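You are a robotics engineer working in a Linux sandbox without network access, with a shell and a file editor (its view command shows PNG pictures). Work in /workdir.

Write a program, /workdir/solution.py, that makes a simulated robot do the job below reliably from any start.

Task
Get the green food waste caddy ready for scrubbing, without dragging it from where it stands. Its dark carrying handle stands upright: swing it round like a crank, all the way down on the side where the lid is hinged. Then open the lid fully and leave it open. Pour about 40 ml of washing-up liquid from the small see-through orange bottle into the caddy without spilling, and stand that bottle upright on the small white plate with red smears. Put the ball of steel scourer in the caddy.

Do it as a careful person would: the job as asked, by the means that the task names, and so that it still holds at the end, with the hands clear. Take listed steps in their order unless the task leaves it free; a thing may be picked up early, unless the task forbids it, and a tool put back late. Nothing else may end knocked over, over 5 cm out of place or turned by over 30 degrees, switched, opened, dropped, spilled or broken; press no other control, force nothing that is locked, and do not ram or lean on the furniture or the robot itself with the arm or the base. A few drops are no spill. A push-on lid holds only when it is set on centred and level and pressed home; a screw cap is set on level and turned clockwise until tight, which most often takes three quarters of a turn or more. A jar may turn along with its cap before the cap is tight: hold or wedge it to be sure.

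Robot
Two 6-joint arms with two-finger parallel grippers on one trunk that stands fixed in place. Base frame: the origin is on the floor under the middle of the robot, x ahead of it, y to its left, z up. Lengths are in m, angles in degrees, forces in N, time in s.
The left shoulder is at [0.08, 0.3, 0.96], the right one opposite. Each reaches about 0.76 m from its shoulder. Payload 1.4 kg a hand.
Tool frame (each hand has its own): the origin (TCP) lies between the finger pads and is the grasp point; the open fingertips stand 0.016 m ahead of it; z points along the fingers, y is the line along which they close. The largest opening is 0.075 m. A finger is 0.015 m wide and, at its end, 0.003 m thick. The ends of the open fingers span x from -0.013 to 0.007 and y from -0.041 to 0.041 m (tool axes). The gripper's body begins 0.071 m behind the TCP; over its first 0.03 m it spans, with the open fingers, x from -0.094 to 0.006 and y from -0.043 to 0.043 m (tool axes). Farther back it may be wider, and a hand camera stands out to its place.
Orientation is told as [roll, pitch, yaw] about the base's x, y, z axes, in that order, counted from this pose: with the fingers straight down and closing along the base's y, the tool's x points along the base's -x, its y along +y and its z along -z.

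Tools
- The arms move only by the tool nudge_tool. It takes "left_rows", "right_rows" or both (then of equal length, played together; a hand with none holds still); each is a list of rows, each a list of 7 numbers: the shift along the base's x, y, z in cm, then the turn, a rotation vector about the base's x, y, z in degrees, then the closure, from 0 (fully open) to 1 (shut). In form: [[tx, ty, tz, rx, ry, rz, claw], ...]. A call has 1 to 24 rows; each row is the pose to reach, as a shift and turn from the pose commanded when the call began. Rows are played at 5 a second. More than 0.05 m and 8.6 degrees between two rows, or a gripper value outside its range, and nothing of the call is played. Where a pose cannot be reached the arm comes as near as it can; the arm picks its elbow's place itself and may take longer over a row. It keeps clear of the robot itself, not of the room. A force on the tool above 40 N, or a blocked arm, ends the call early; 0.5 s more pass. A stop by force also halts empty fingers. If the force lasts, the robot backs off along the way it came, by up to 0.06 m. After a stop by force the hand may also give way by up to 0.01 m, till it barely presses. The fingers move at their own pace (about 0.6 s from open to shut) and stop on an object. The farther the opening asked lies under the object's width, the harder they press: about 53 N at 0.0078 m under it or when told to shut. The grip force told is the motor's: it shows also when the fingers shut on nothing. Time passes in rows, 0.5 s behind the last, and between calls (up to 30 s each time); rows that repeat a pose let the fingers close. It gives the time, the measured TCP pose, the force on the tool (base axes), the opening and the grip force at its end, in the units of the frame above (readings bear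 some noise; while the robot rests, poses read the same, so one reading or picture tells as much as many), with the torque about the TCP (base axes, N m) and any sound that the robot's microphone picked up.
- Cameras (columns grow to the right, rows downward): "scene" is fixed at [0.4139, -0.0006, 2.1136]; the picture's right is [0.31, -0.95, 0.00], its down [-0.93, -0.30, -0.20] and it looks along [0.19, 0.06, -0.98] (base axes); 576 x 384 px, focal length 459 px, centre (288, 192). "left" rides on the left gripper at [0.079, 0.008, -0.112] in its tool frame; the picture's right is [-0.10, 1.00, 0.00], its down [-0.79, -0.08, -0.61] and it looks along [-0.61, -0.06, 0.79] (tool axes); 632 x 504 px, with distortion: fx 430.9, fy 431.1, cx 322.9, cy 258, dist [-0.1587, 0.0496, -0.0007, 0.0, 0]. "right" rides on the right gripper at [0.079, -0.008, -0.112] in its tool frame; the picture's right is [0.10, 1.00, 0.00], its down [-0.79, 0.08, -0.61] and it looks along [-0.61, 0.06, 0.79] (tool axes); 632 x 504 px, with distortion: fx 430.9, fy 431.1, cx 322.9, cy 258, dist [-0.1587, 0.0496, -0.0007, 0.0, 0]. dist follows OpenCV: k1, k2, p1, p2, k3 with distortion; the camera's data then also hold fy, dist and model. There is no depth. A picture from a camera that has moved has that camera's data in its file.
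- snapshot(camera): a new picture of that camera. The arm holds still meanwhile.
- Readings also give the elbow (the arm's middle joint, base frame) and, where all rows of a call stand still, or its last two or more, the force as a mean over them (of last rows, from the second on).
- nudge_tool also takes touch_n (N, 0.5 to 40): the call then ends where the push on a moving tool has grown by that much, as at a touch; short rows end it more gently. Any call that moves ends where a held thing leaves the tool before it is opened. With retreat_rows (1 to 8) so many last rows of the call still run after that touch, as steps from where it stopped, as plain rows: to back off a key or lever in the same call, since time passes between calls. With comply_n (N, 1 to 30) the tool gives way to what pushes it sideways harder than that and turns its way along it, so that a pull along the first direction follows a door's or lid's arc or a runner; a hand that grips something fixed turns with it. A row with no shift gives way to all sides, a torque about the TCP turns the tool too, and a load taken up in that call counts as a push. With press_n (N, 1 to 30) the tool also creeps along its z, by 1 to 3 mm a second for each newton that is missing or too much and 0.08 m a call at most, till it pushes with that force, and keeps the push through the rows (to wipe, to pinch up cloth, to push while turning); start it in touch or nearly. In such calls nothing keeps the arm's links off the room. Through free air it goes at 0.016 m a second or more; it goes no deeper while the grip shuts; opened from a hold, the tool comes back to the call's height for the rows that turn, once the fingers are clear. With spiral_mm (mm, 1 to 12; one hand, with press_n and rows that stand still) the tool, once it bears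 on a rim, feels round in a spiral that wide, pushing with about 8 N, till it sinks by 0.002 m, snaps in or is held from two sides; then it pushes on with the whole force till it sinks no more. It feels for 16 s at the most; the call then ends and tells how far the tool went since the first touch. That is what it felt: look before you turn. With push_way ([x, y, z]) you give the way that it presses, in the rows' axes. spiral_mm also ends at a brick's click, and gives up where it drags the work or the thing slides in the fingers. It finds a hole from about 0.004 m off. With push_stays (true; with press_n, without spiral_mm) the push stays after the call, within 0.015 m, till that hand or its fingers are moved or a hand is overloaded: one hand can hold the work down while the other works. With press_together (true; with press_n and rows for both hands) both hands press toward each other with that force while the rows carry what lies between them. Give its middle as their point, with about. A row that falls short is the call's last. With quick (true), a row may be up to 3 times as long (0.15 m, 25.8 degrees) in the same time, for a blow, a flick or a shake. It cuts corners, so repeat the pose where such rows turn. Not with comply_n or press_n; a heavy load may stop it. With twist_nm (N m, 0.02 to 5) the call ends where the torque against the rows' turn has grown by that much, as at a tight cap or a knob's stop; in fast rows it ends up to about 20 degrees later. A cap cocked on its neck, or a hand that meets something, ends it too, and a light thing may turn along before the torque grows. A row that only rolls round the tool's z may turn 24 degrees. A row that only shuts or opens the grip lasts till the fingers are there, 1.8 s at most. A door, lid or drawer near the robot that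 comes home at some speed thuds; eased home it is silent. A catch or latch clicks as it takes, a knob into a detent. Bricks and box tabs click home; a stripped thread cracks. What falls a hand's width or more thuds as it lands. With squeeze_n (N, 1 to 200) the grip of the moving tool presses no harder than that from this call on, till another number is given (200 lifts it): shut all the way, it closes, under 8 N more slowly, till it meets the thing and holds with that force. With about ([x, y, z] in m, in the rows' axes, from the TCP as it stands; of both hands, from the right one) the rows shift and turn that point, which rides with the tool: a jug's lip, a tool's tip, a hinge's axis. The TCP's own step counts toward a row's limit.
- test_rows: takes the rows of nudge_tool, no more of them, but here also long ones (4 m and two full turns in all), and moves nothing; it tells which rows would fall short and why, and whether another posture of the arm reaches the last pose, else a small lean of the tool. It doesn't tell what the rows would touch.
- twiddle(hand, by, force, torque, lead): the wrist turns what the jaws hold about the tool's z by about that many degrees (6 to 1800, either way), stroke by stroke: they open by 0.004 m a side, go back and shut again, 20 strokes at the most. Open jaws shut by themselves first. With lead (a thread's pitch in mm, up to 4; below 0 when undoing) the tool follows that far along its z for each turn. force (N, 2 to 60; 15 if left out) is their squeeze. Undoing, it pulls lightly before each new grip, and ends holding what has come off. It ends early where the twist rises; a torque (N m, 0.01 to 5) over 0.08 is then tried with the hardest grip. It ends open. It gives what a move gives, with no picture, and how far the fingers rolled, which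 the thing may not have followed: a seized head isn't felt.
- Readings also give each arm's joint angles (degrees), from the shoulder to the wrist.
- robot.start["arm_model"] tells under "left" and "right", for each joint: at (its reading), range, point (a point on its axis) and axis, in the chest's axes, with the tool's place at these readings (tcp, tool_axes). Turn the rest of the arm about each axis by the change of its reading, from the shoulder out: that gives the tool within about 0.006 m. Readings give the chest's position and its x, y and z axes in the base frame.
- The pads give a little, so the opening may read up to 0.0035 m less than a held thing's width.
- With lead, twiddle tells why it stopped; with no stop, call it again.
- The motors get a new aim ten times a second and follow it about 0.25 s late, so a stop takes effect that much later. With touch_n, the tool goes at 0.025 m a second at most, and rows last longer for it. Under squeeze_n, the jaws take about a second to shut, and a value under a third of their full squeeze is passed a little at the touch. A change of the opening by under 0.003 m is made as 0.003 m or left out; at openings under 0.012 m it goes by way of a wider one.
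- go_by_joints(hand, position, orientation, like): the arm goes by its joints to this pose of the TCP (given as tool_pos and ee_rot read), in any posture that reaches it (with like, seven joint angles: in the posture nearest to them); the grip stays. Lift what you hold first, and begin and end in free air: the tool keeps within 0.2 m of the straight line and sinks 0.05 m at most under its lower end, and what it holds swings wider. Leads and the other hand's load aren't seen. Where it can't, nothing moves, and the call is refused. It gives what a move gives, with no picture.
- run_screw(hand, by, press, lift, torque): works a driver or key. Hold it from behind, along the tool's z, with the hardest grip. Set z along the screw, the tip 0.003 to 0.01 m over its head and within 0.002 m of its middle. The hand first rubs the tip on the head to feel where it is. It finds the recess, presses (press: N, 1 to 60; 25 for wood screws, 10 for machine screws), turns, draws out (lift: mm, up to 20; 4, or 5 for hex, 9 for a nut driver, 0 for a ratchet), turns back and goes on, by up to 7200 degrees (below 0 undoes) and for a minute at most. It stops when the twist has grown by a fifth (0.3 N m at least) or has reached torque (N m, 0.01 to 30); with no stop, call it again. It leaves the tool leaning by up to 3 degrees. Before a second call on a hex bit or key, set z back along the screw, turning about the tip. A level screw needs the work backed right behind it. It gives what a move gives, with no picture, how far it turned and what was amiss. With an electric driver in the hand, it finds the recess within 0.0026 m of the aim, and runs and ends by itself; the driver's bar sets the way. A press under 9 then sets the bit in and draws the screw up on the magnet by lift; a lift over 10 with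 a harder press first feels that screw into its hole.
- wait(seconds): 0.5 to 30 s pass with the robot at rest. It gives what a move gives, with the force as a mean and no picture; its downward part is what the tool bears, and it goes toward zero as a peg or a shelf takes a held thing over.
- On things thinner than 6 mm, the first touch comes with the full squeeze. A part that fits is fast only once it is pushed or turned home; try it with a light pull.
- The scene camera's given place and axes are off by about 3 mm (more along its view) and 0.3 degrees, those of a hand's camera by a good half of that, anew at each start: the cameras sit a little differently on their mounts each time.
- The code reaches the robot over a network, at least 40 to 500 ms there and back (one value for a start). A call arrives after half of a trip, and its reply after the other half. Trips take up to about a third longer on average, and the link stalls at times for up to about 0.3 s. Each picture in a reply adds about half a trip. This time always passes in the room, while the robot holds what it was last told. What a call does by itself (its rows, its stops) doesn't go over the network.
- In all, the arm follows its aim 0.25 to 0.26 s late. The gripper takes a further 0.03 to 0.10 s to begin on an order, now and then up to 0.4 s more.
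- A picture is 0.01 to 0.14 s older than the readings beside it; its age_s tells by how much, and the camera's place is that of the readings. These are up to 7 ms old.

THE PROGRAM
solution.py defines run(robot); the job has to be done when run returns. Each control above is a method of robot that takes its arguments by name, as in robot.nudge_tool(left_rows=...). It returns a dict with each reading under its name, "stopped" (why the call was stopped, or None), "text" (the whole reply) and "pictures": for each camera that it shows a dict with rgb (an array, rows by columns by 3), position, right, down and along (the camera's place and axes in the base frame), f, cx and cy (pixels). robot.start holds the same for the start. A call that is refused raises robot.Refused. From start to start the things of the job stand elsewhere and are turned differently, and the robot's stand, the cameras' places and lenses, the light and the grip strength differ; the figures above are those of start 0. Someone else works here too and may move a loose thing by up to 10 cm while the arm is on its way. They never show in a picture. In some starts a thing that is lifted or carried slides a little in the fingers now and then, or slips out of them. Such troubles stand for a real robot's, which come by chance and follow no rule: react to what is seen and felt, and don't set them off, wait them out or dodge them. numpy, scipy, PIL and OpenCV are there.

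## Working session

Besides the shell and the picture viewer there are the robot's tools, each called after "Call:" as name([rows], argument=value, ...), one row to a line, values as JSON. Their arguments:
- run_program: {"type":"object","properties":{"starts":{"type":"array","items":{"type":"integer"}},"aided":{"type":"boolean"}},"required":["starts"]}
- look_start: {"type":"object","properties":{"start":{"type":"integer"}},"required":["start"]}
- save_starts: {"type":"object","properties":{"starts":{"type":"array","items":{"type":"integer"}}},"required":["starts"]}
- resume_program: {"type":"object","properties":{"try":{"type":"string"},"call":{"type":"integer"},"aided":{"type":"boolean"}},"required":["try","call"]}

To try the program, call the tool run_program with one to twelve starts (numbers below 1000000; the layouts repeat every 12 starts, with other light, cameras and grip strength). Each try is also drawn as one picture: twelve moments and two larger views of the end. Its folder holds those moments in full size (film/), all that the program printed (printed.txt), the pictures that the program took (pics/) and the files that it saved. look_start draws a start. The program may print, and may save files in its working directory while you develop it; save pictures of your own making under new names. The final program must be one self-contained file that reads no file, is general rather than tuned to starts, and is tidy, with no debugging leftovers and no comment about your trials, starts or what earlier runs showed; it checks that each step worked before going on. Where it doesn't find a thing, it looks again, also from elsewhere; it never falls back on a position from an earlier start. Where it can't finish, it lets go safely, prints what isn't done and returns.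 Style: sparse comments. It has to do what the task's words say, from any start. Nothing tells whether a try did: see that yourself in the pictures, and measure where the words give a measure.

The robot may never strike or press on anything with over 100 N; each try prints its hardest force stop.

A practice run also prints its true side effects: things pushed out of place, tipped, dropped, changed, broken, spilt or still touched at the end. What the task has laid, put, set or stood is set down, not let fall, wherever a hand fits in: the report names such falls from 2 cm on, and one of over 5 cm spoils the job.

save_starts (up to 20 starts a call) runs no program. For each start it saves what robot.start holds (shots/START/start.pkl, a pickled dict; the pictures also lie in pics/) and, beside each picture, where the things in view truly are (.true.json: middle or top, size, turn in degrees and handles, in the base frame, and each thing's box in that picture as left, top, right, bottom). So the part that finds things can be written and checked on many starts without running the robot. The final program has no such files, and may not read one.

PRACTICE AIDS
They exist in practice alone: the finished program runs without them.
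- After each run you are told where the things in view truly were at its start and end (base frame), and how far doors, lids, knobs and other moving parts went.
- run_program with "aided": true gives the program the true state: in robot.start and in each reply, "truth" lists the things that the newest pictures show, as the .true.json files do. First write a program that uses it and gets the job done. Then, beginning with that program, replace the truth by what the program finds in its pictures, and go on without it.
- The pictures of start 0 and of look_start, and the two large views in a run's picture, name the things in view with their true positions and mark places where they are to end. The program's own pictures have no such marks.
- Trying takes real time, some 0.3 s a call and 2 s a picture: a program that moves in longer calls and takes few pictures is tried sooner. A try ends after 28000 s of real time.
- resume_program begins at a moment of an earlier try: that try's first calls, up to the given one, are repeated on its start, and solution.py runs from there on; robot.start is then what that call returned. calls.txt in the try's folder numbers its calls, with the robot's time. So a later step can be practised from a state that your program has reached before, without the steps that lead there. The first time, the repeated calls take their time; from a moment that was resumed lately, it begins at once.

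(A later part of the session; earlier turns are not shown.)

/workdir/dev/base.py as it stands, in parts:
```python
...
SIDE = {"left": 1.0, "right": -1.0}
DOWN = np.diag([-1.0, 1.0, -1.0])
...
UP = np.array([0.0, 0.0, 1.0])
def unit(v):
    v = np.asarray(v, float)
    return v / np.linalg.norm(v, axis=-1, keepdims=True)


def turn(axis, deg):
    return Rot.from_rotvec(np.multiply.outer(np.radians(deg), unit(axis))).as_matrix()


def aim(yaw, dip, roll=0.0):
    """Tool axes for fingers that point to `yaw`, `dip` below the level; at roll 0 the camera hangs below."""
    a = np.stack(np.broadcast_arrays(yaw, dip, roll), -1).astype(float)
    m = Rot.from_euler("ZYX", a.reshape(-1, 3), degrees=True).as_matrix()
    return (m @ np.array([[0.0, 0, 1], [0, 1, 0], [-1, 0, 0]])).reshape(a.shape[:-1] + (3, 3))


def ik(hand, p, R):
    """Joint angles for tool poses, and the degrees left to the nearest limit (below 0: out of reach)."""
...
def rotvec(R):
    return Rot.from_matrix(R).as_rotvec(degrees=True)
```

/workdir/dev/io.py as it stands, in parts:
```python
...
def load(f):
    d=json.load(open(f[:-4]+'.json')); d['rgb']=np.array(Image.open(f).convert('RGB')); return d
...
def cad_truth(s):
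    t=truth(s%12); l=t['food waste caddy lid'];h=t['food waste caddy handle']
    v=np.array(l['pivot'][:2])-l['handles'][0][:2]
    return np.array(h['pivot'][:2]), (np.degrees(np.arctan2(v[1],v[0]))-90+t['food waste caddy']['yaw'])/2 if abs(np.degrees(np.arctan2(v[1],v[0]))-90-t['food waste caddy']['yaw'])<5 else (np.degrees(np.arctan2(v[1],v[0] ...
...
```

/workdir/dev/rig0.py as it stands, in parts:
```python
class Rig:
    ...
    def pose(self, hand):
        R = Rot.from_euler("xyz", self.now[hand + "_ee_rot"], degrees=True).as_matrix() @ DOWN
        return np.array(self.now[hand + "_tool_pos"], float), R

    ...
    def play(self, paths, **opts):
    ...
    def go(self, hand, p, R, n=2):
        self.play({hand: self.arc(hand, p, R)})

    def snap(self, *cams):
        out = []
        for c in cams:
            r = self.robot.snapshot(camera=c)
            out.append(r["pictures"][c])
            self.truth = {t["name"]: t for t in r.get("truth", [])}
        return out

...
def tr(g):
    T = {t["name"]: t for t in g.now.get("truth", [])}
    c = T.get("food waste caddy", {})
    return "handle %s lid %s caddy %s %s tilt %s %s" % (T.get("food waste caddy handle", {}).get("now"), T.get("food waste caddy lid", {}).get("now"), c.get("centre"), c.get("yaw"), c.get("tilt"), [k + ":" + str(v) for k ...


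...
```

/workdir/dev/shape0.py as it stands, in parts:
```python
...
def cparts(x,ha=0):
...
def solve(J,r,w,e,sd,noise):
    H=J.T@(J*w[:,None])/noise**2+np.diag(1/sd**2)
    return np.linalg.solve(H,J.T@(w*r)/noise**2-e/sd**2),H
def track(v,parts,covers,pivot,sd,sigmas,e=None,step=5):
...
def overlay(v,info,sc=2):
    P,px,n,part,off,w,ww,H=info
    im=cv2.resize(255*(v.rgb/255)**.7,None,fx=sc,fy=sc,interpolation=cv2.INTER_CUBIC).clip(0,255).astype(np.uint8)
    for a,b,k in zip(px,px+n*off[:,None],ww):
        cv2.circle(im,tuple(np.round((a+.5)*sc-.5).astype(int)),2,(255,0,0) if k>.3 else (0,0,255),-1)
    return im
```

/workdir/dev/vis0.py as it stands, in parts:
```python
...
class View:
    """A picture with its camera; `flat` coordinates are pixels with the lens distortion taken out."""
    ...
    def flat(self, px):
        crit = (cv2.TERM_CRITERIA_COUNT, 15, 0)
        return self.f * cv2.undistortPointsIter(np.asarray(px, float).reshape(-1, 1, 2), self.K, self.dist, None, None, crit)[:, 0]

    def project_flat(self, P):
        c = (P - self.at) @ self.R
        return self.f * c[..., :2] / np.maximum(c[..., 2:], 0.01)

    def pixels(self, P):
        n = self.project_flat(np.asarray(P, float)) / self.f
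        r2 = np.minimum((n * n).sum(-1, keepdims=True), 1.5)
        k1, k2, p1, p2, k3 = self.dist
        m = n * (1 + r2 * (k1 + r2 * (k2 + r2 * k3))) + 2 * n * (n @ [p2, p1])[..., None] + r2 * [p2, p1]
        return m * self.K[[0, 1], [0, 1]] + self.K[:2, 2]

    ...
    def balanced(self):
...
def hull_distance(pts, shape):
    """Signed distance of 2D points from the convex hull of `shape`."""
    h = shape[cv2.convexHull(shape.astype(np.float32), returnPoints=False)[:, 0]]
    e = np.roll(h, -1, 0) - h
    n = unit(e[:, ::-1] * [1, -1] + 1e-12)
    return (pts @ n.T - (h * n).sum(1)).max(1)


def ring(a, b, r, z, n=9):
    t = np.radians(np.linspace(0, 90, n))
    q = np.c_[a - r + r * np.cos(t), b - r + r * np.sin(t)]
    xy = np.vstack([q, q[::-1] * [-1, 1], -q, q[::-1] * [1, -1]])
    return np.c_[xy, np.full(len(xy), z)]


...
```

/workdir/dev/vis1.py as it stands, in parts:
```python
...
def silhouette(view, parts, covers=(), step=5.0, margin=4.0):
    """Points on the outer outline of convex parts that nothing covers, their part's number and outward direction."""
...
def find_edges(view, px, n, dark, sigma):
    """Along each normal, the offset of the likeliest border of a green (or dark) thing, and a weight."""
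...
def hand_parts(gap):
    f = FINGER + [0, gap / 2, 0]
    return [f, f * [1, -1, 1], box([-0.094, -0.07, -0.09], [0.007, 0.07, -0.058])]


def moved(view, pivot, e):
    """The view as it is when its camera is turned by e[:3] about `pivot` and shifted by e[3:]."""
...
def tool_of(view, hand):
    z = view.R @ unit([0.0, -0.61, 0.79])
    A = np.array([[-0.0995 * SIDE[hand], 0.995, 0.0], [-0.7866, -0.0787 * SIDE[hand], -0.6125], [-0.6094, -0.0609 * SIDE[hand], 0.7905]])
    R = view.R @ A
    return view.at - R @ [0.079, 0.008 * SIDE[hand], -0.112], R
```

View /workdir/m.png

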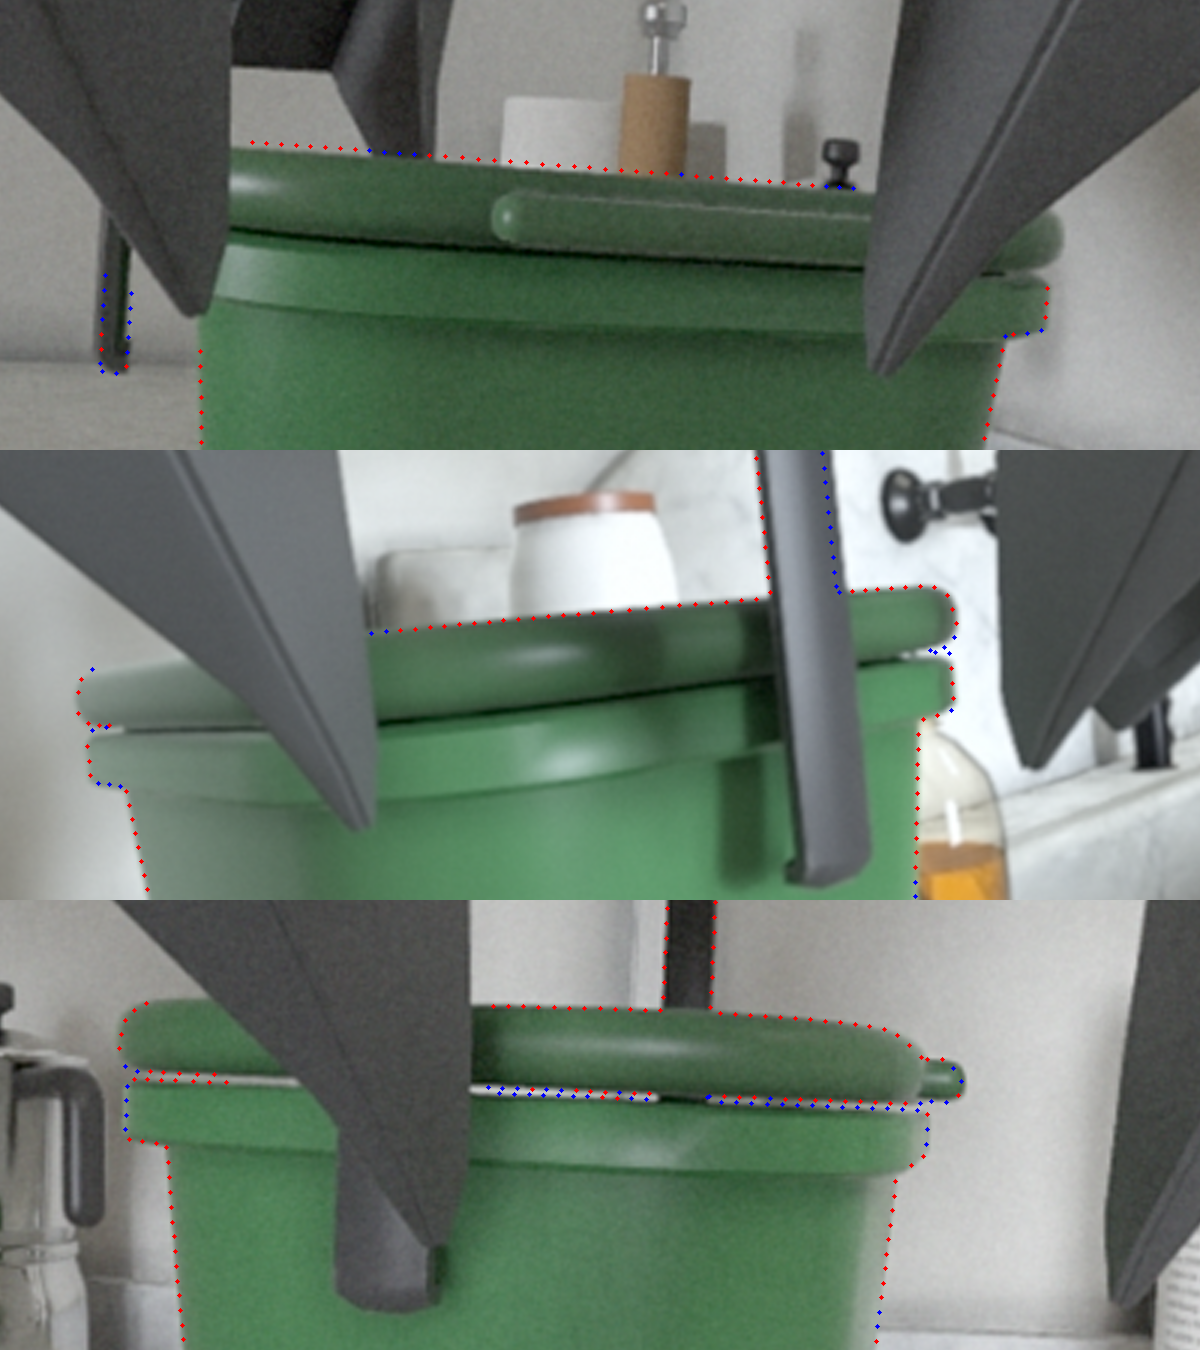

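```bash
cd /workdir && cat > t2.py <<'E'
for f in ('base','vis0','vis1','io','shape0'): exec(open(f'dev/{f}.py').read())
data=[];M={'left':[],'right':[]}
for s in range(32):
    d=pickle.load(open(f'shots/{s}/start.pkl','rb'))
    for h in SIDE:
        v=View(d['pictures'][h]); v.img=v.balanced()
        R=Rot.from_euler('xyz',d[h+'_ee_rot'],degrees=True).as_matrix()@DOWN; p=np.array(d[h+'_tool_pos'])
        v.at=(v.at-p)@R; v.R=R.T@v.R; M[h].append(np.r_[v.at,rotvec(v.R),v.f,v.K[:2,2],v.dist[:2],d[h+'_finger_gap']])
        data.append(dict(v=v,gap=d[h+'_finger_gap'],e=None,h=h,s=s))
for h in M: print(np.mean(M[h],0),'\n',np.std(M[h],0))
fn='x0 x1 y0 t zt x2 x3 y2 y3 y4 ym'.split()
X0=np.array([-.005,.007,0,.003,.016,-.05,.007,.002,.024,0.002,.012])
def fparts(x,gap):
    x0,x1,y0,t,zt,x2,x3,y2,y3,y4,ym=x
    f=np.array([[x0,y0,zt],[x1,y0,zt],[x0,y0+t,zt],[x1,y0+t,zt],[x2,y2,-.045],[x3,y4,-.045],[x3,y3,-.045],[x2,y3,-.045]])+[0,gap/2,0]
    return [f,f*[1,-1,1]]
sd=np.array([.003]*3+[.002]*3)
def ftrack(v,parts,sigmas,e):
    e=np.zeros(6) if e is None else e.copy(); piv=v.at
    for sg in sigmas:
        u=moved(v,piv,e)
        P,px,n,part=silhouette(u,parts,[],3); k=P[:,2]>-0.03; P,px,n,part=P[k],px[k],n[k],part[k]
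        off,w=find_edges(v,px,n,part>=0,sg)
        J=np.stack([((moved(v,piv,e+1e-4*d).pixels(P)-px)*n).sum(1)/1e-4 for d in np.eye(6)],1)
        d=np.zeros(6)
        for k in range(6):
            ww=w/(1+((off-J@d)/(sg*(0.5 if k>1 else 1.5)))**2)**2
            d,H=solve(J,off,ww,e,sd,max(1.5,sg*1.5))
        e+=d
    return e,(P,px,n,part,off,w,ww,H)
x=X0.copy(); psd=np.array([.003,.0005,.0003,.001,.0003,.02,.003,.003,.01,.003,.01])
for it in range(8):
    A=np.diag(1/psd**2);b=(X0-x)/psd**2
    for d in data:
        d['e'],info=ftrack(d['v'],fparts(x,d['gap']),[10,6,4,3] if it<2 else [3,2,1.5],d['e']); d['info']=info
        P,px,n,part,off,w,ww,H=info; pts=d['v'].flat(px+n*off[:,None])
        def res(x,e):
            u=moved(d['v'],d['v'].at,e); r=np.zeros(len(pts))
            for i,p in enumerate(fparts(x,d['gap'])): r[part==i]=hull_distance(pts[part==i],u.project_flat(p))
            return r
        r=res(x,d['e']); ww=ww/10
        Jx=np.stack([(res(x+1e-5*k,d['e'])-r)/1e-5 for k in np.eye(len(x))],1)
        Je=np.stack([(res(x,d['e']+1e-5*k)-r)/1e-5 for k in np.eye(6)],1)
        Hee=Je.T@(Je*ww[:,None])+np.diag(1/sd**2); Hxe=Jx.T@(Je*ww[:,None]); ge=-Je.T@(ww*r)-d['e']/sd**2
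        A+=Jx.T@(Jx*ww[:,None])-Hxe@np.linalg.solve(Hee,Hxe.T); b+=-Jx.T@(ww*r)-Hxe@np.linalg.solve(Hee,ge)
    x+=np.linalg.solve(A,b)
print(dict(zip(fn,(x*1000).round(1).tolist())))
E=np.array([d['e'] for d in data])*([57]*3+[1000]*3); print(E[::2].mean(0),E[1::2].mean(0),E.std(0),np.mean([np.mean(d['info'][6]>.3) for d in data]))
ims=[overlay(d['v'],d['info'],2)[::-1,::-1][240:680,120:1120] for d in data[10:14]]
Image.fromarray(np.vstack([np.hstack(ims[:2]),np.hstack(ims[2:])])).save('m.png')
E
time python3 t2.py
```

```text
[  0.079    0.0078  -0.1135 -28.4519 -31.3543  91.7523 430.9    322.4    257.5     -0.1587   0.0496   0.075 ] 
 [0.0005 0.0005 0.0003 0.0699 0.0721 0.0653 0.     0.     0.     0.     0.     0.0001]
[  0.079   -0.0078  -0.1113 -30.581  -27.7056  81.0941 430.9    322.4    257.5     -0.1587   0.0496   0.075 ] 
 [0.0001 0.0002 0.0002 0.0722 0.0724 0.0741 0.     0.     0.     0.     0.     0.0001]
{'x0': -8.2, 'x1': 5.8, 'y0': -0.0, 't': 0.1, 'zt': 15.6, 'x2': -57.7, 'x3': 5.9, 'y2': 2.4, 'y3': 19.8, 'y4': 2.0, 'ym': 12.0}
[-0.0002  0.0187  0.0002  0.0592 -0.183   2.4024] [-0.0089 -0.0025  0.0128 -0.0214 -0.0753  0.7771] [0.0249 0.0194 0.0244 1.6136 1.1154 1.8932] 0.49661941305540425
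real	0m9.347s
user	0m8.650s
sys	0m0.701s
```

View /workdir/m.png

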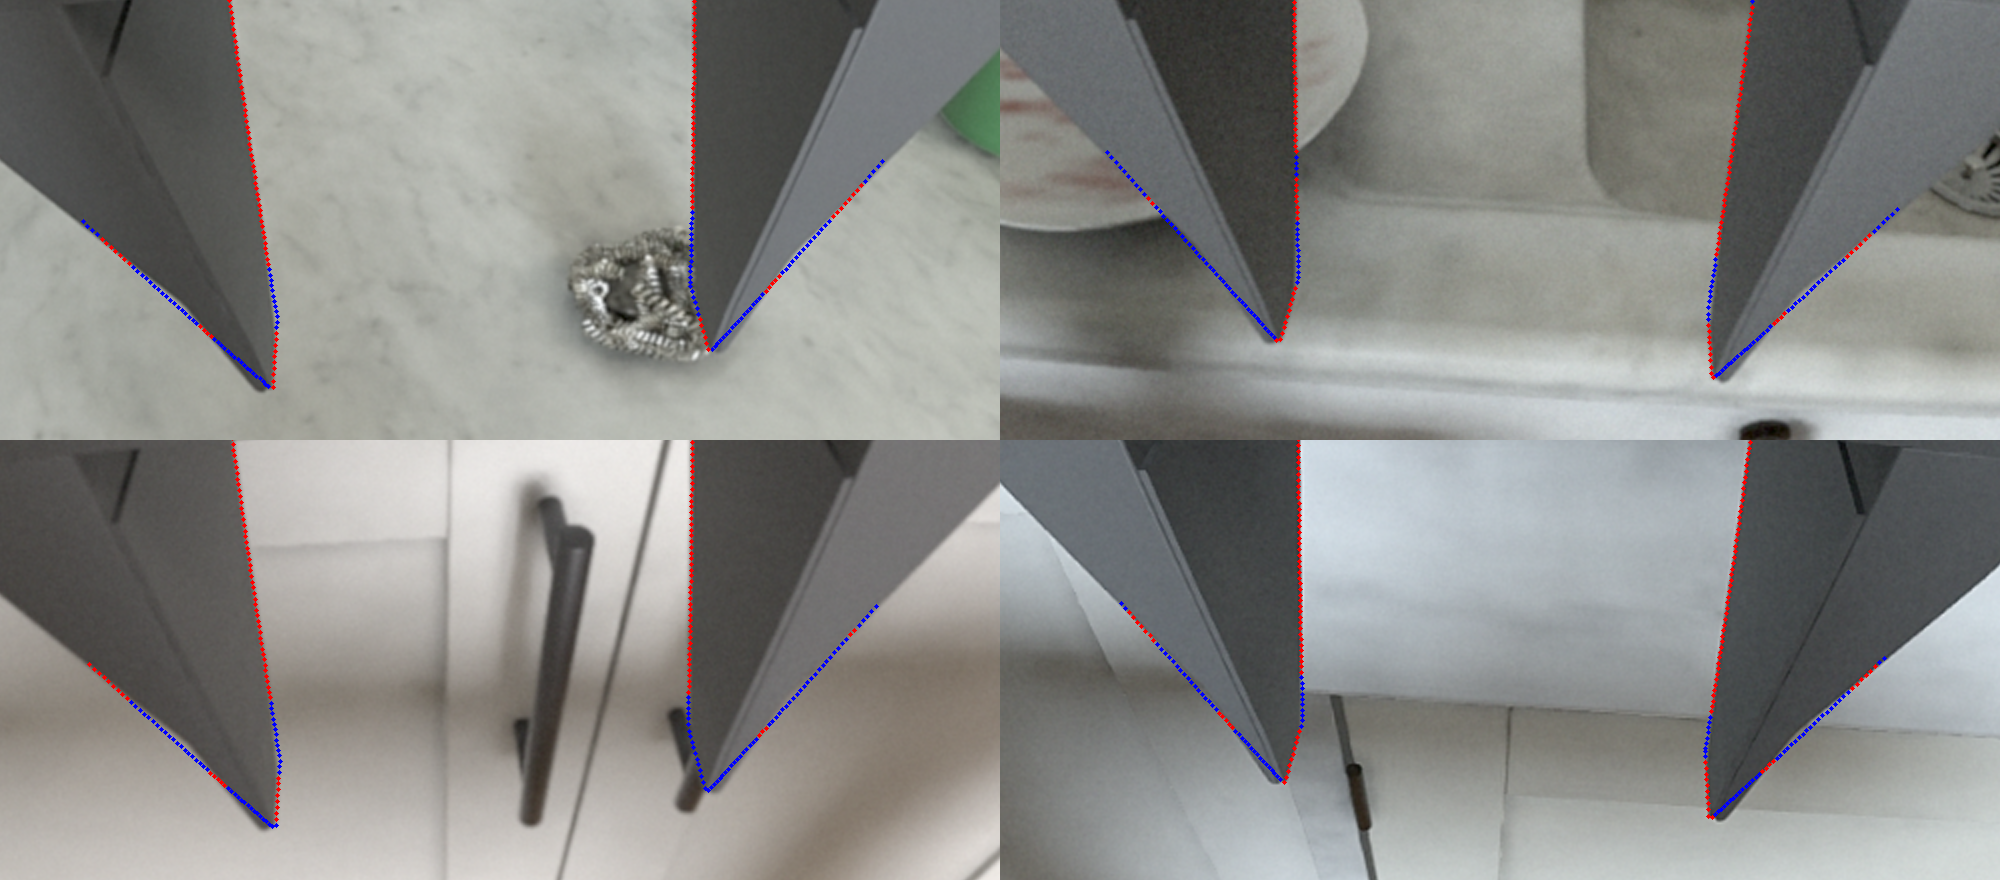

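```bash
cd /workdir && cat > t2.py <<'E'
for f in ('base','vis0','vis1','io','shape0'): exec(open(f'dev/{f}.py').read())
data=[]
for s in range(32):
    d=pickle.load(open(f'shots/{s}/start.pkl','rb'))
    for h in SIDE:
        v=View(d['pictures'][h]); v.img=v.balanced()
        p,R=tool_of(v,h)
        v.at=(v.at-p)@R; v.R=R.T@v.R
        data.append(dict(v=v,gap=d[h+'_finger_gap'],e=None,h=h,s=s))
fn='x0 x1 y0 t zt x2 y2 xk yk0 zk yk y3'.split()
X0=np.array([-.008,.0065,0,.002,.016,-.046,.002,-.016,0.0,-.016,.008,.016])
def line(x,gap):
    x0,x1,y0,t,zt,x2,y2,xk,yk0,zk,yk,y3=x
    V=np.array([[x2,y2,-.03],[xk,yk0,0.005],[x0,y0,zt],[x1,y0,zt],[x1,y0+t,zt],[x1,yk,zk],[x1,y3,-.032]])+[0,gap/2,0]
    P=[];T=[]
    for i,n in enumerate((24,8,8,0,24,12)):
        for t in (np.arange(n)+.7)/(n+.4): P.append(V[i]+t*(V[i+1]-V[i]));T.append(unit(V[i+1]-V[i]))
    P=np.array(P);T=np.array(T)
    return np.vstack([P,P*[1,-1,1]]),np.vstack([T,-T*[1,-1,1]])
sd=np.array([.003]*3+[.002]*3)
def ftrack(v,P,T,sigmas,e):
    e=np.zeros(6) if e is None else e.copy(); piv=v.at
    for sg in sigmas:
        u=moved(v,piv,e); px=u.pixels(P); n=unit((u.pixels(P+1e-4*T)-px)[:,::-1]*[1,-1])
        off,w=find_edges(v,px,n,np.ones(len(P),bool),sg)
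        J=np.stack([((moved(v,piv,e+1e-4*d).pixels(P)-px)*n).sum(1)/1e-4 for d in np.eye(6)],1)
        d=np.zeros(6)
        for k in range(6):
            ww=w/(1+((off-J@d)/(sg*(0.5 if k>1 else 1.5)))**2)**2
            d,H=solve(J,off,ww,e,sd,max(1.5,sg*1.5))
        e+=d
    return e,(P,px,n,None,off,w,ww,H)
x=X0.copy(); psd=np.array([.003,.0003,.0001,.001,.0002,.02,.003,.005,.002,.01,.005,.01])
for it in range(8):
    A=np.diag(1/psd**2);b=(X0-x)/psd**2
    for d in data:
        d['e'],info=ftrack(d['v'],*line(x,d['gap']),[10,6,4,3] if it<2 else [3,2,1.5],d['e']); d['info']=info
        P,px,n,part,off,w,ww,H=info; pts=px+n*off[:,None]
        res=lambda x,e:((moved(d['v'],d['v'].at,e).pixels(line(x,d['gap'])[0])-pts)*n).sum(1)
        r=res(x,d['e']); ww=ww/10
        Jx=np.stack([(res(x+1e-5*k,d['e'])-r)/1e-5 for k in np.eye(len(x))],1)
        Je=np.stack([(res(x,d['e']+1e-5*k)-r)/1e-5 for k in np.eye(6)],1)
        Hee=Je.T@(Je*ww[:,None])+np.diag(1/sd**2); Hxe=Jx.T@(Je*ww[:,None]); ge=-Je.T@(ww*r)-d['e']/sd**2
        A+=Jx.T@(Jx*ww[:,None])-Hxe@np.linalg.solve(Hee,Hxe.T); b+=-Jx.T@(ww*r)-Hxe@np.linalg.solve(Hee,ge)
    x+=np.linalg.solve(A,b)
print(dict(zip(fn,(x*1000).round(2).tolist())))
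E=np.array([d['e'] for d in data])*([57]*3+[1000]*3); print(E[::2].mean(0),E[1::2].mean(0),E.std(0),np.mean([np.mean(d['info'][6]>.3) for d in data]),np.median([np.median(abs(d['info'][4])) for d in data]))
print(E[22:24],E[:2])
# lid experiment
X=np.load('dev/x.npy');c,yaw=cad_truth(11);T=turn(UP,yaw);o=np.r_[c,TOP]
for n in ('026','031','034'):
    v=View(load(f'runs/005_start11/pics/{n}_right.png')); v.img=v.balanced(); p,R=tool_of(v,'right')
    u=moved(v,v.at,np.zeros(6)); u.at=(v.at-p)@R;u.R=R.T@v.R
    m,_=ftrack(u,*line(x,.075),[10,6,4,3,2,1.5],None); v.at=v.at+R@m[3:]
    e,info=track(v,[q@T.T+o for q in cparts(X,94)],[q@R.T+p for q in hand_parts(.075)],p,np.array([.05]*3+[.01]*3),[24,24,16,16,10,6,6,4,3,2,1.5])
    Rt=Rot.from_rotvec(e[:3]).as_matrix()@R
    print(n,'mount',(m[3:]*1000).round(1),'rot',np.degrees(e[:3]).round(1),'t',(e[3:]*1000).round(1),'sd',(np.sqrt(np.diag(np.linalg.inv(info[7])))*([57]*3+[1000]*3)).round(1),'tip',((p+e[3:]+np.array([[.006,.0375,.016],[-.008,.0375,.016]])@Rt.T-o)@T*1000).round(1).tolist())
E
ls runs/005_start11/pics/*right.png; time python3 t2.py
```

```text
runs/005_start11/pics/000_right.png
runs/005_start11/pics/026_right.png
runs/005_start11/pics/031_right.png
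runs/005_start11/pics/034_right.png
runs/005_start11/pics/057_right.png
{'x0': -5.15, 'x1': 6.52, 'y0': 0.08, 't': 1.75, 'zt': 15.92, 'x2': -43.81, 'y2': 1.33, 'xk': -14.63, 'yk0': -0.13, 'zk': -12.65, 'yk': 7.05, 'y3': 15.1}
[ 0.0032  0.0022  0.      0.0949 -0.1182 -0.0385] [-0.0103  0.0007  0.009  -0.175  -0.0168  0.3636] [0.0337 0.0203 0.0227 1.4749 1.0977 1.7268] 0.794407894736842 0.1534313088372734
[[-0.0253  0.0036  0.0028 -0.4565  0.9964 -0.9862]
 [-0.0264 -0.0044  0.0225 -1.5915  0.1566  1.6041]] [[-0.0007 -0.0122  0.0009 -2.501  -0.03    2.202 ]
 [-0.0054  0.0099 -0.0339 -1.5773  1.8361  3.3211]]
026 mount [-1.6  0.2  2. ] rot [ 0.7  1.1 -0.5] t [-6.8 -2.7  2.2] sd [0.4 0.2 0.9 2.2 0.9 1.2] tip [[-0.3, -128.5, 155.7], [-13.5, -123.7, 156.0]]
031 mount [-1.6  0.2  2. ] rot [0.8 1.2 0.7] t [-4.6 -2.4  1.4] sd [0.3 0.2 2.  3.1 0.6 0.7] tip [[-2.0, -81.5, 150.3], [-15.2, -77.1, 150.7]]
034 mount [-1.6  0.2  2. ] rot [0.7 1.1 0.8] t [-4.8 -2.1  1.5] sd [0.3 0.2 2.  2.8 0.6 0.7] tip [[-2.3, -75.1, 150.8], [-15.6, -70.8, 151.2]]
real	0m10.689s
user	0m10.152s
sys	0m0.593s
```

```bash
cd /workdir
cat > dev/tmp1.py <<'E'

XS = np.array([65.2,52.3,36.3,76.2,63.5,36.8,81.9,69.5,40.2,148,83.3,70.4,40.1,170.8,3.4,34.1,77,93.9,103.6,6.8,4.6,15.5])/1000
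def fline(gap):
    V=np.array([(-43.8,1.33,-30),(-14.6,-.13,5),(-5.15,.08,15.9),(6.5,.08,15.9),(6.5,1.8,15.9),(6.5,7.05,-12.65),(6.5,15.1,-32)])/1000+[0,gap/2,0]
    P=[];T=[]
    for i,n in enumerate((24,8,8,0,24,12)):
        for t in (np.arange(n)+.7)/(n+.4): P.append(V[i]+t*(V[i+1]-V[i]));T.append(unit(V[i+1]-V[i]))
    P=np.array(P);T=np.array(T)
    return np.vstack([P,P*[1,-1,1]]),np.vstack([T,-T*[1,-1,1]])
def ftrack(v,P,T,sigmas):
    e=np.zeros(6); piv=v.at; sd=np.array([.003]*3+[.002]*3)
    for sg in sigmas:
        u=moved(v,piv,e); px=u.pixels(P); n=unit((u.pixels(P+1e-4*T)-px)[:,::-1]*[1,-1])
        off,w=find_edges(v,px,n,np.ones(len(P),bool),sg)
        J=np.stack([((moved(v,piv,e+1e-4*d).pixels(P)-px)*n).sum(1)/1e-4 for d in np.eye(6)],1)
        d=np.zeros(6)
        for k in range(6):
            ww=w/(1+((off-J@d)/(sg*(0.5 if k>1 else 1.5)))**2)**2
            d,H=solve(J,off,ww,e,sd,max(1.5,sg*1.5))
        e+=d
    return e
class Lab(Rig):
    def setup(self, o, C):
        self.o, self.C = o, C
        self.e = {h: np.zeros(6) for h in SIDE}; self.mount = {}
    def look(self, h, ha=94):
        v = View(self.snap(h)[0]); v.img = v.balanced(); p, R = self.pose(h)
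        if h not in self.mount:
            u = moved(v, v.at, np.zeros(6)); u.at = (v.at - p) @ R; u.R = R.T @ v.R
            self.mount[h] = ftrack(u, *fline(self.now[h + "_finger_gap"]), [10, 6, 4, 3, 2, 1.5])[3:]
            print("mount", u.at.round(4), self.mount[h].round(4))
        v.at = v.at + R @ self.mount[h]
        e, info = track(v, [q @ self.C.T + self.o for q in cparts(XS, ha)], [q @ R.T + p for q in hand_parts(self.now[h + "_finger_gap"])], p, np.array([.05] * 3 + [.01] * 3), [24, 24, 16, 16, 10, 6, 6, 4, 3, 2, 1.5])
        self.e[h] = e
        print("look", h, "rot", np.degrees(e[:3]).round(1), "t", (e[3:] * 1000).round(1), "sd", (np.sqrt(np.diag(np.linalg.inv(info[7])))[3:] * 1000).round(1), "inl", np.mean(info[6] > .3).round(2))
    def true(self, h):
        p, R = self.pose(h)
        return p + self.e[h][3:], Rot.from_rotvec(self.e[h][:3]).as_matrix() @ R
    def tipto(self, h, q, R, tip, tries=2, step=0.008):
        E = Rot.from_rotvec(self.e[h][:3]).as_matrix()
        p = self.o + self.C @ q - R @ tip - self.e[h][3:]
        for k in range(tries):
            m, Rm = self.pose(h)
            err = p - m + R @ tip - E @ Rm @ tip if k else p - m
            if k and np.linalg.norm(err) < 0.0008: break
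            self.play({h: self.line(h, [(self.cmd[h][0] + err, E.T @ R)], step=step)})
    def where(self, h, tip):
        p, R = self.true(h)
        return ((p + R @ tip - self.o) @ self.C * 1000).round(1)
E
cat > dev/e4.py <<'E'


def run(robot):
    g = Lab(robot)
    o, C = np.array([0.512, 0.016, 0.9]), turn(UP, -5.8)
    g.setup(o, C)
    h = "right"
    g.claw["left"] = 1.0
    R = aim(84, 15, -90)
    tip = np.array([0.0, 0.0375, 0.016])
    g.go(h, o + C @ [0, -0.15, 0.15] - R @ tip, R)
    g.look(h)
    g.tipto(h, np.array([0, -0.095, 0.152]), R, tip); g.look(h)
    g.tipto(h, np.array([0, -0.073, 0.152]), R, tip); g.look(h)
    print(g.where(h, tip), tr(g))
    for z in (0.155, 0.158, 0.161, 0.164, 0.167, 0.172, 0.18, 0.19):
        g.tipto(h, np.array([0, 0.071 - np.sqrt(0.144 ** 2 - (z - 0.159) ** 2), z]), R, tip)
        print(g.where(h, tip), tr(g))
    g.snap(h)
    for r in (0.141, 0.138, 0.135, 0.132, 0.128, 0.12, 0.11):
        a = np.radians(12.4)
        g.tipto(h, np.array([0, 0.071 - r * np.cos(a), 0.159 + r * np.sin(a)]), R, tip)
        print(r, g.where(h, tip), tr(g))
    g.snap(h)
    for a in (25, 40, 55, 70, 60, 80, 70, 88, 78, 94, 84, 100, 90):
        b = np.radians(a); r = 0.11
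        g.tipto(h, np.array([0, 0.071 - r * np.cos(b), 0.159 + r * np.sin(b)]), aim(84, 5, -90), tip)
        print(a, g.where(h, tip), tr(g))
E
cat dev/base.py dev/vis0.py dev/vis1.py dev/shape0.py dev/rig0.py dev/tmp1.py dev/e4.py > solution.py; sed -n 17,26p runs/005_start11/calls.txt
```

```text
17 17.2 s snapshot
18 17.3 s snapshot
19 18.7 s nudge_tool
20 20.4 s nudge_tool
21 24.8 s nudge_tool
22 24.9 s snapshot
23 25.0 s snapshot
24 26.4 s nudge_tool
25 27.3 s nudge_tool
26 28.1 s nudge_tool
```

Call:
resume_program(try="005_start11", call=20, aided=true)

```text
start 11: the program ran to its end; ended at 95 s after 66 calls; force stops 0; side effects: none; picture: runs/006_start11/film.png
truly, at the start (base frame, m): food waste caddy handle middle [0.513, 0.016, 1.105], turned to 0.0 degrees (shut -94.0, open 94.0); food waste caddy lid middle [0.512, 0.015, 1.065], turned to -0.0 degrees (shut 0.0, open 108.0); washing-up liquid bottle middle [0.587, -0.231, 0.969], turned -161.0 degrees; food waste caddy middle [0.512, 0.016, 0.979], turned -6.0 degrees; side plate middle [0.419, -0.277, 0.91], turned 176.0 degrees; steel scourer middle [0.492, 0.201, 0.912], turned 137.0 degrees
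truly, at the end (base frame, m): food waste caddy handle middle [0.522, 0.093, 1.025], turned to -94.0 degrees (shut -94.0, open 94.0); food waste caddy lid middle [0.525, 0.115, 1.126], turned to 108.0 degrees (shut 0.0, open 108.0); washing-up liquid bottle middle [0.587, -0.231, 0.969], turned -161.0 degrees; food waste caddy middle [0.509, 0.019, 0.979], turned -10.0 degrees; side plate middle [0.419, -0.277, 0.91], turned 176.0 degrees; steel scourer middle [0.492, 0.201, 0.912], turned 137.0 degrees; powder lid middle [0.717, -0.195, 1.124], turned -18.0 degrees; scouring powder canister middle [0.717, -0.195, 1.013], turned -18.0 degrees; soap pump middle [0.703, -0.296, 1.056], slid to -0.0 (shut 0.0, open 0.009)
truly, parts that move: food waste caddy handle turns from -94 (shut) to 94 (open) degrees: 0 at the start, -94 to 0 on the way, -94 at the end; food waste caddy lid turns from 0 (shut) to 108 (open) degrees: -0 at the start, -0 to 108 on the way, 108 at the end; soap pump slides from 0 (shut) to 9 (open) mm: -0 at the start, -0 to -0 on the way, -0 at the end
14, 0.018, 0.98] -4.0 tilt 2 []
[ -4.5 -71.  158.8] handle -94.0 lid 0.3 caddy [0.515, 0.023, 0.983] -3.0 tilt 4 []
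[ -5.4 -72.6 165.6] handle -94.0 lid 3.9 caddy [0.515, 0.023, 0.982] -4.0 tilt 3 []
[ -5.7 -71.6 170.5] handle -94.0 lid 6.0 caddy [0.515, 0.023, 0.981] -4.0 tilt 3 []
[ -4.8 -71.  171.8] handle -94.0 lid 6.3 caddy [0.515, 0.024, 0.981] -4.0 tilt 3 []
[ -5.9 -70.5 176.9] handle -94.0 lid 8.4 caddy [0.515, 0.025, 0.981] -5.0 tilt 2 []
[ -4.7 -72.1 181.7] handle -94.0 lid 11.3 caddy [0.514, 0.024, 0.98] -5.0 tilt 1 []
[ -6.3 -70.9 187.1] handle -94.0 lid 13.6 caddy [0.513, 0.024, 0.98] -7.0 tilt 1 []
[ -8.5 -68.7 196. ] handle -94.0 lid 17.0 caddy [0.512, 0.023, 0.98] -8.0 tilt 1 []
0.141 [ -6.5 -66.  199.8] handle -94.0 lid 18.5 caddy [0.513, 0.023, 0.98] -6.0 tilt 1 []
0.138 [ -6.4 -61.8 199.6] handle -94.0 lid 17.0 caddy [0.513, 0.026, 0.981] -7.0 tilt 3 []
0.135 [ -6.1 -60.  199. ] handle -94.0 lid 16.6 caddy [0.513, 0.026, 0.981] -6.0 tilt 3 []
0.132 [ -6.7 -57.6 199.3] handle -94.0 lid 15.7 caddy [0.513, 0.028, 0.983] -7.0 tilt 4 []
0.128 [ -5.9 -51.7 198.5] handle -94.0 lid 13.5 caddy [0.513, 0.031, 0.984] -7.0 tilt 7 []
0.12 [ -5.8 -45.1 194. ] handle -94.0 lid 9.4 caddy [0.513, 0.034, 0.986] -7.0 tilt 10 []
0.11 [ -7.6 -34.7 189.2] handle -94.0 lid 4.6 caddy [0.513, 0.041, 0.989] -8.0 tilt 14 []
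25 [ -6.6 -27.4 212.1] handle -94.0 lid 15.2 caddy [0.512, 0.038, 0.989] -9.0 tilt 13 []
40 [ -3.8 -11.9 228.9] handle -94.0 lid 22.8 caddy [0.512, 0.04, 0.989] -9.0 tilt 14 []
55 [ -2.    8.4 249.4] handle -94.0 lid 52.8 caddy [0.51, 0.024, 0.982] -10.0 tilt 4 []
70 [ -2.2  34.4 262.7] handle -94.0 lid 75.8 caddy [0.509, 0.019, 0.979] -10.0 tilt 0 []
60 [ -3.   15.1 264.1] handle -94.0 lid 67.2 caddy [0.509, 0.019, 0.979] -10.0 tilt 0 []
80 [ -1.2  53.6 268.6] handle -94.0 lid 86.6 caddy [0.509, 0.019, 0.979] -10.0 tilt 0 []
70 [ -3.   32.2 270.3] handle -94.0 lid 86.6 caddy [0.509, 0.019, 0.979] -10.0 tilt 0 []
88 [-17.9  64.7 276.3] handle -94.0 lid 108.0 caddy [0.509, 0.019, 0.979] -10.0 tilt 0 []
78 [ -3.   45.5 276. ] handle -94.0 lid 108.0 caddy [0.509, 0.019, 0.979] -10.0 tilt 0 []
94 [-16.2  69.7 270.4] handle -94.0 lid 108.0 caddy [0.509, 0.019, 0.979] -10.0 tilt 0 []
84 [-14.5  59.1 277.3] handle -94.0 lid 108.0 caddy [0.509, 0.019, 0.979] -10.0 tilt 0 []
100 [-12.8  71.  267.6] handle -94.0 lid 108.0 caddy [0.509, 0.019, 0.979] -10.0 tilt 0 []
90 [-17.8  70.7 274.9] handle -94.0 lid 108.0 caddy [0.509, 0.019, 0.979] -10.0 tilt 0 []
```

```bash
cd /workdir; cat $(ls -d runs/* | tail -1)/printed.txt | cut -c1-130 | head -22
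```

```text
unreachable right [ 0.49624061 -0.13894971  1.09036332] [   0.89911861   16.17467617   90.45392296   49.22471728   16.47738944
 -154.94395026]
mount [ 0.08   -0.0063 -0.111 ] [-0.0021 -0.0013  0.0011]
look right rot [ 0.7  0.7 -0.8] t [-1.2 -5.7  2.9] sd [5.  1.2 3.6] inl 0.78
look right rot [ 0.8  0.9 -1.4] t [-5.9 -0.9  0. ] sd [1.3 0.7 0.7] inl 0.71
look right rot [ 2.4  0.8 -1.9] t [-7.3 -7.2 -4. ] sd [1.4 0.6 0.6] inl 0.81
[ -7.8 -78.3 151.3] handle -94.0 lid -0.0 caddy [0.514, 0.018, 0.98] -4.0 tilt 2 []
[ -4.5 -71.  158.8] handle -94.0 lid 0.3 caddy [0.515, 0.023, 0.983] -3.0 tilt 4 []
[ -5.4 -72.6 165.6] handle -94.0 lid 3.9 caddy [0.515, 0.023, 0.982] -4.0 tilt 3 []
[ -5.7 -71.6 170.5] handle -94.0 lid 6.0 caddy [0.515, 0.023, 0.981] -4.0 tilt 3 []
[ -4.8 -71.  171.8] handle -94.0 lid 6.3 caddy [0.515, 0.024, 0.981] -4.0 tilt 3 []
[ -5.9 -70.5 176.9] handle -94.0 lid 8.4 caddy [0.515, 0.025, 0.981] -5.0 tilt 2 []
[ -4.7 -72.1 181.7] handle -94.0 lid 11.3 caddy [0.514, 0.024, 0.98] -5.0 tilt 1 []
[ -6.3 -70.9 187.1] handle -94.0 lid 13.6 caddy [0.513, 0.024, 0.98] -7.0 tilt 1 []
[ -8.5 -68.7 196. ] handle -94.0 lid 17.0 caddy [0.512, 0.023, 0.98] -8.0 tilt 1 []
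0.141 [ -6.5 -66.  199.8] handle -94.0 lid 18.5 caddy [0.513, 0.023, 0.98] -6.0 tilt 1 []
0.138 [ -6.4 -61.8 199.6] handle -94.0 lid 17.0 caddy [0.513, 0.026, 0.981] -7.0 tilt 3 []
0.135 [ -6.1 -60.  199. ] handle -94.0 lid 16.6 caddy [0.513, 0.026, 0.981] -6.0 tilt 3 []
0.132 [ -6.7 -57.6 199.3] handle -94.0 lid 15.7 caddy [0.513, 0.028, 0.983] -7.0 tilt 4 []
0.128 [ -5.9 -51.7 198.5] handle -94.0 lid 13.5 caddy [0.513, 0.031, 0.984] -7.0 tilt 7 []
0.12 [ -5.8 -45.1 194. ] handle -94.0 lid 9.4 caddy [0.513, 0.034, 0.986] -7.0 tilt 10 []
0.11 [ -7.6 -34.7 189.2] handle -94.0 lid 4.6 caddy [0.513, 0.041, 0.989] -8.0 tilt 14 []
```

```bash
cd /workdir; ls runs/006_start11/pics/*right.png | tr '\n' ' '; python3 - <<'E'
from PIL import Image
import glob
R=sorted(glob.glob('runs/006_start11/pics/*right.png'))[-3:]
W=Image.new('RGB',(1800,600))
for k,f in enumerate(R):
    W.paste(Image.open(f).rotate(180).crop((100,170,340,410)).resize((600,600),Image.BICUBIC).point(lambda v:255*(v/255)**0.6),(600*k,0))
W.save('m.png')
E
```

```text
runs/006_start11/pics/027_right.png runs/006_start11/pics/031_right.png runs/006_start11/pics/034_right.png runs/006_start11/pics/054_right.png runs/006_start11/pics/072_right.png 
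```

View /workdir/m.png

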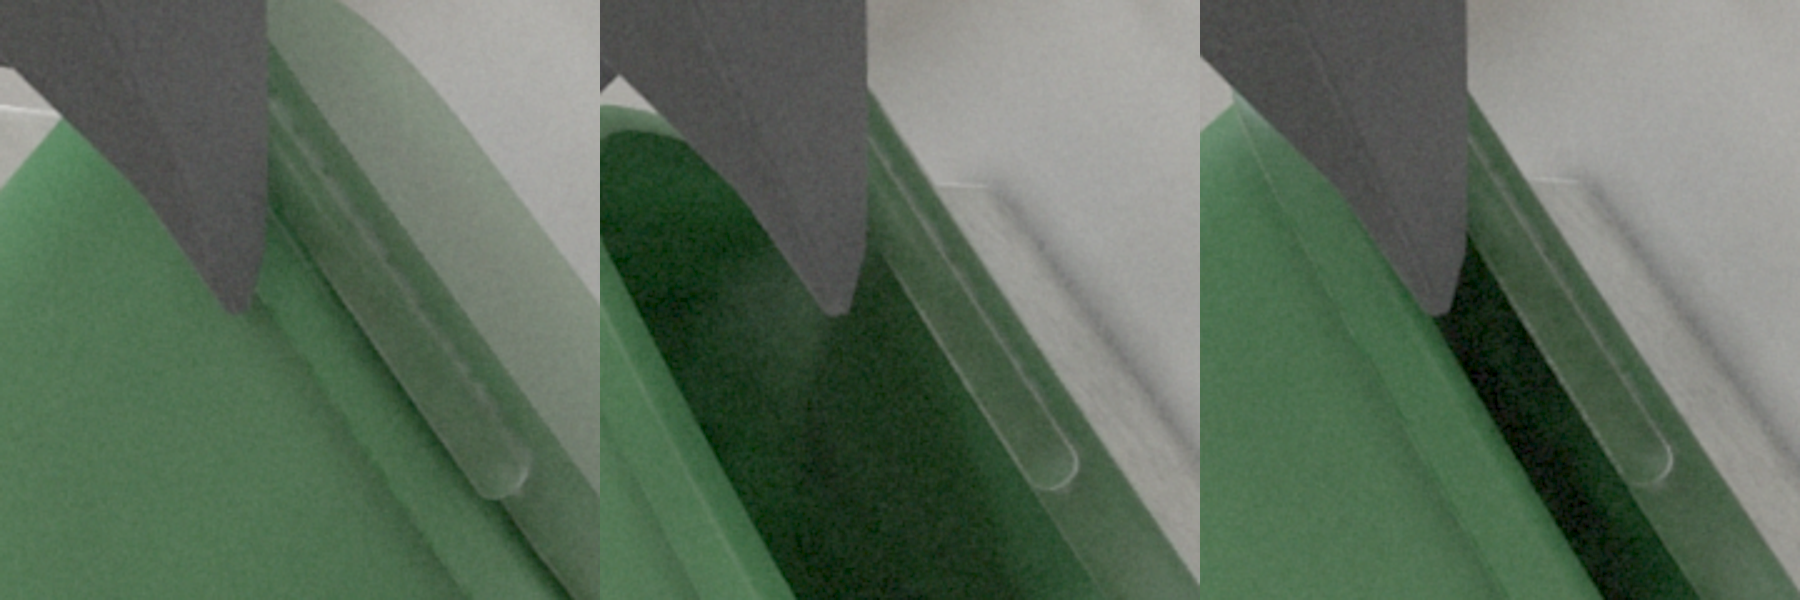

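```bash
cd /workdir && python3 - <<'E'
s=open('dev/tmp1.py').read()
s=s.replace("p, R = self.pose(h)\n        if h not in self.mount","p, R = tool_of(v, h)\n        if h not in self.mount")
s=s.replace("            self.play({h: self.line(h, [(self.cmd[h][0] + err","            assert ik(h, self.cmd[h][0] + err, E.T @ R)[1] > 0, ik(h, self.cmd[h][0] + err, E.T @ R)\n            self.play({h: self.line(h, [(self.cmd[h][0] + err")
open('dev/tmp1.py','w').write(s)
E
cat > dev/e4.py <<'E'


def run(robot):
    g = Lab(robot)
    o, C = np.array([0.512, 0.016, 0.9]), turn(UP, -5.8)
    g.setup(o, C)
    h = "right"
    g.claw["left"] = 1.0
    R = aim(65, 15, 90)
    tip = np.array([0.0065, -0.0375, 0.016])
    g.go(h, o + C @ [0, -0.15, 0.15] - R @ tip, R)
    g.look(h)
    g.tipto(h, np.array([0, -0.095, 0.152]), R, tip); g.look(h)
    g.tipto(h, np.array([0, -0.080, 0.152]), R, tip); g.look(h)
    for y in (-0.076, -0.074, -0.072):
        g.tipto(h, np.array([0, y, 0.152]), R, tip)
        print(g.where(h, tip), tr(g))
    g.look(h)
    for z in (0.155, 0.158, 0.161, 0.164, 0.17, 0.18):
        g.tipto(h, np.array([0, 0.071 - np.sqrt(0.143 ** 2 - (z - 0.159) ** 2), z]), R, tip)
        print(g.where(h, tip), tr(g))
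    g.snap(h)
    for r in (0.14, 0.137, 0.134, 0.13, 0.125, 0.12):
        a = np.radians(8.4)
        g.tipto(h, np.array([0, 0.071 - r * np.cos(a), 0.159 + r * np.sin(a)]), R, tip)
        print(r, g.where(h, tip), tr(g))
    g.snap(h)
    for a in (25, 40, 50, 30, 60, 40, 70, 50):
        b = np.radians(a); r = 0.12
        g.tipto(h, np.array([0, 0.071 - r * np.cos(b), 0.159 + r * np.sin(b)]), R, tip)
        print(a, g.where(h, tip), tr(g))
E
cat dev/base.py dev/vis0.py dev/vis1.py dev/shape0.py dev/rig0.py dev/tmp1.py dev/e4.py > solution.py; python3 - <<'E'
exec(open('/workdir/solution.py').read())
R=aim(65,15,90);print(R.round(2));print(ik('right',np.array([0.5,-0.13,1.09]),R),ik('right',np.array([0.5,0.05,1.21]),R))
E
```

```text
[[-0.91  0.11  0.41]
 [ 0.42  0.23  0.88]
 [-0.    0.97 -0.26]]
(array([ 0.80953617, 17.6232558 , 95.21198506,  8.77440518, 29.59115505,
       61.84584346]), array(27.59115505)) (array([24.27693912, 28.18959217, 55.87295566, 25.40874292, 50.93708455,
       77.43960593]), array(39.87295566))
```

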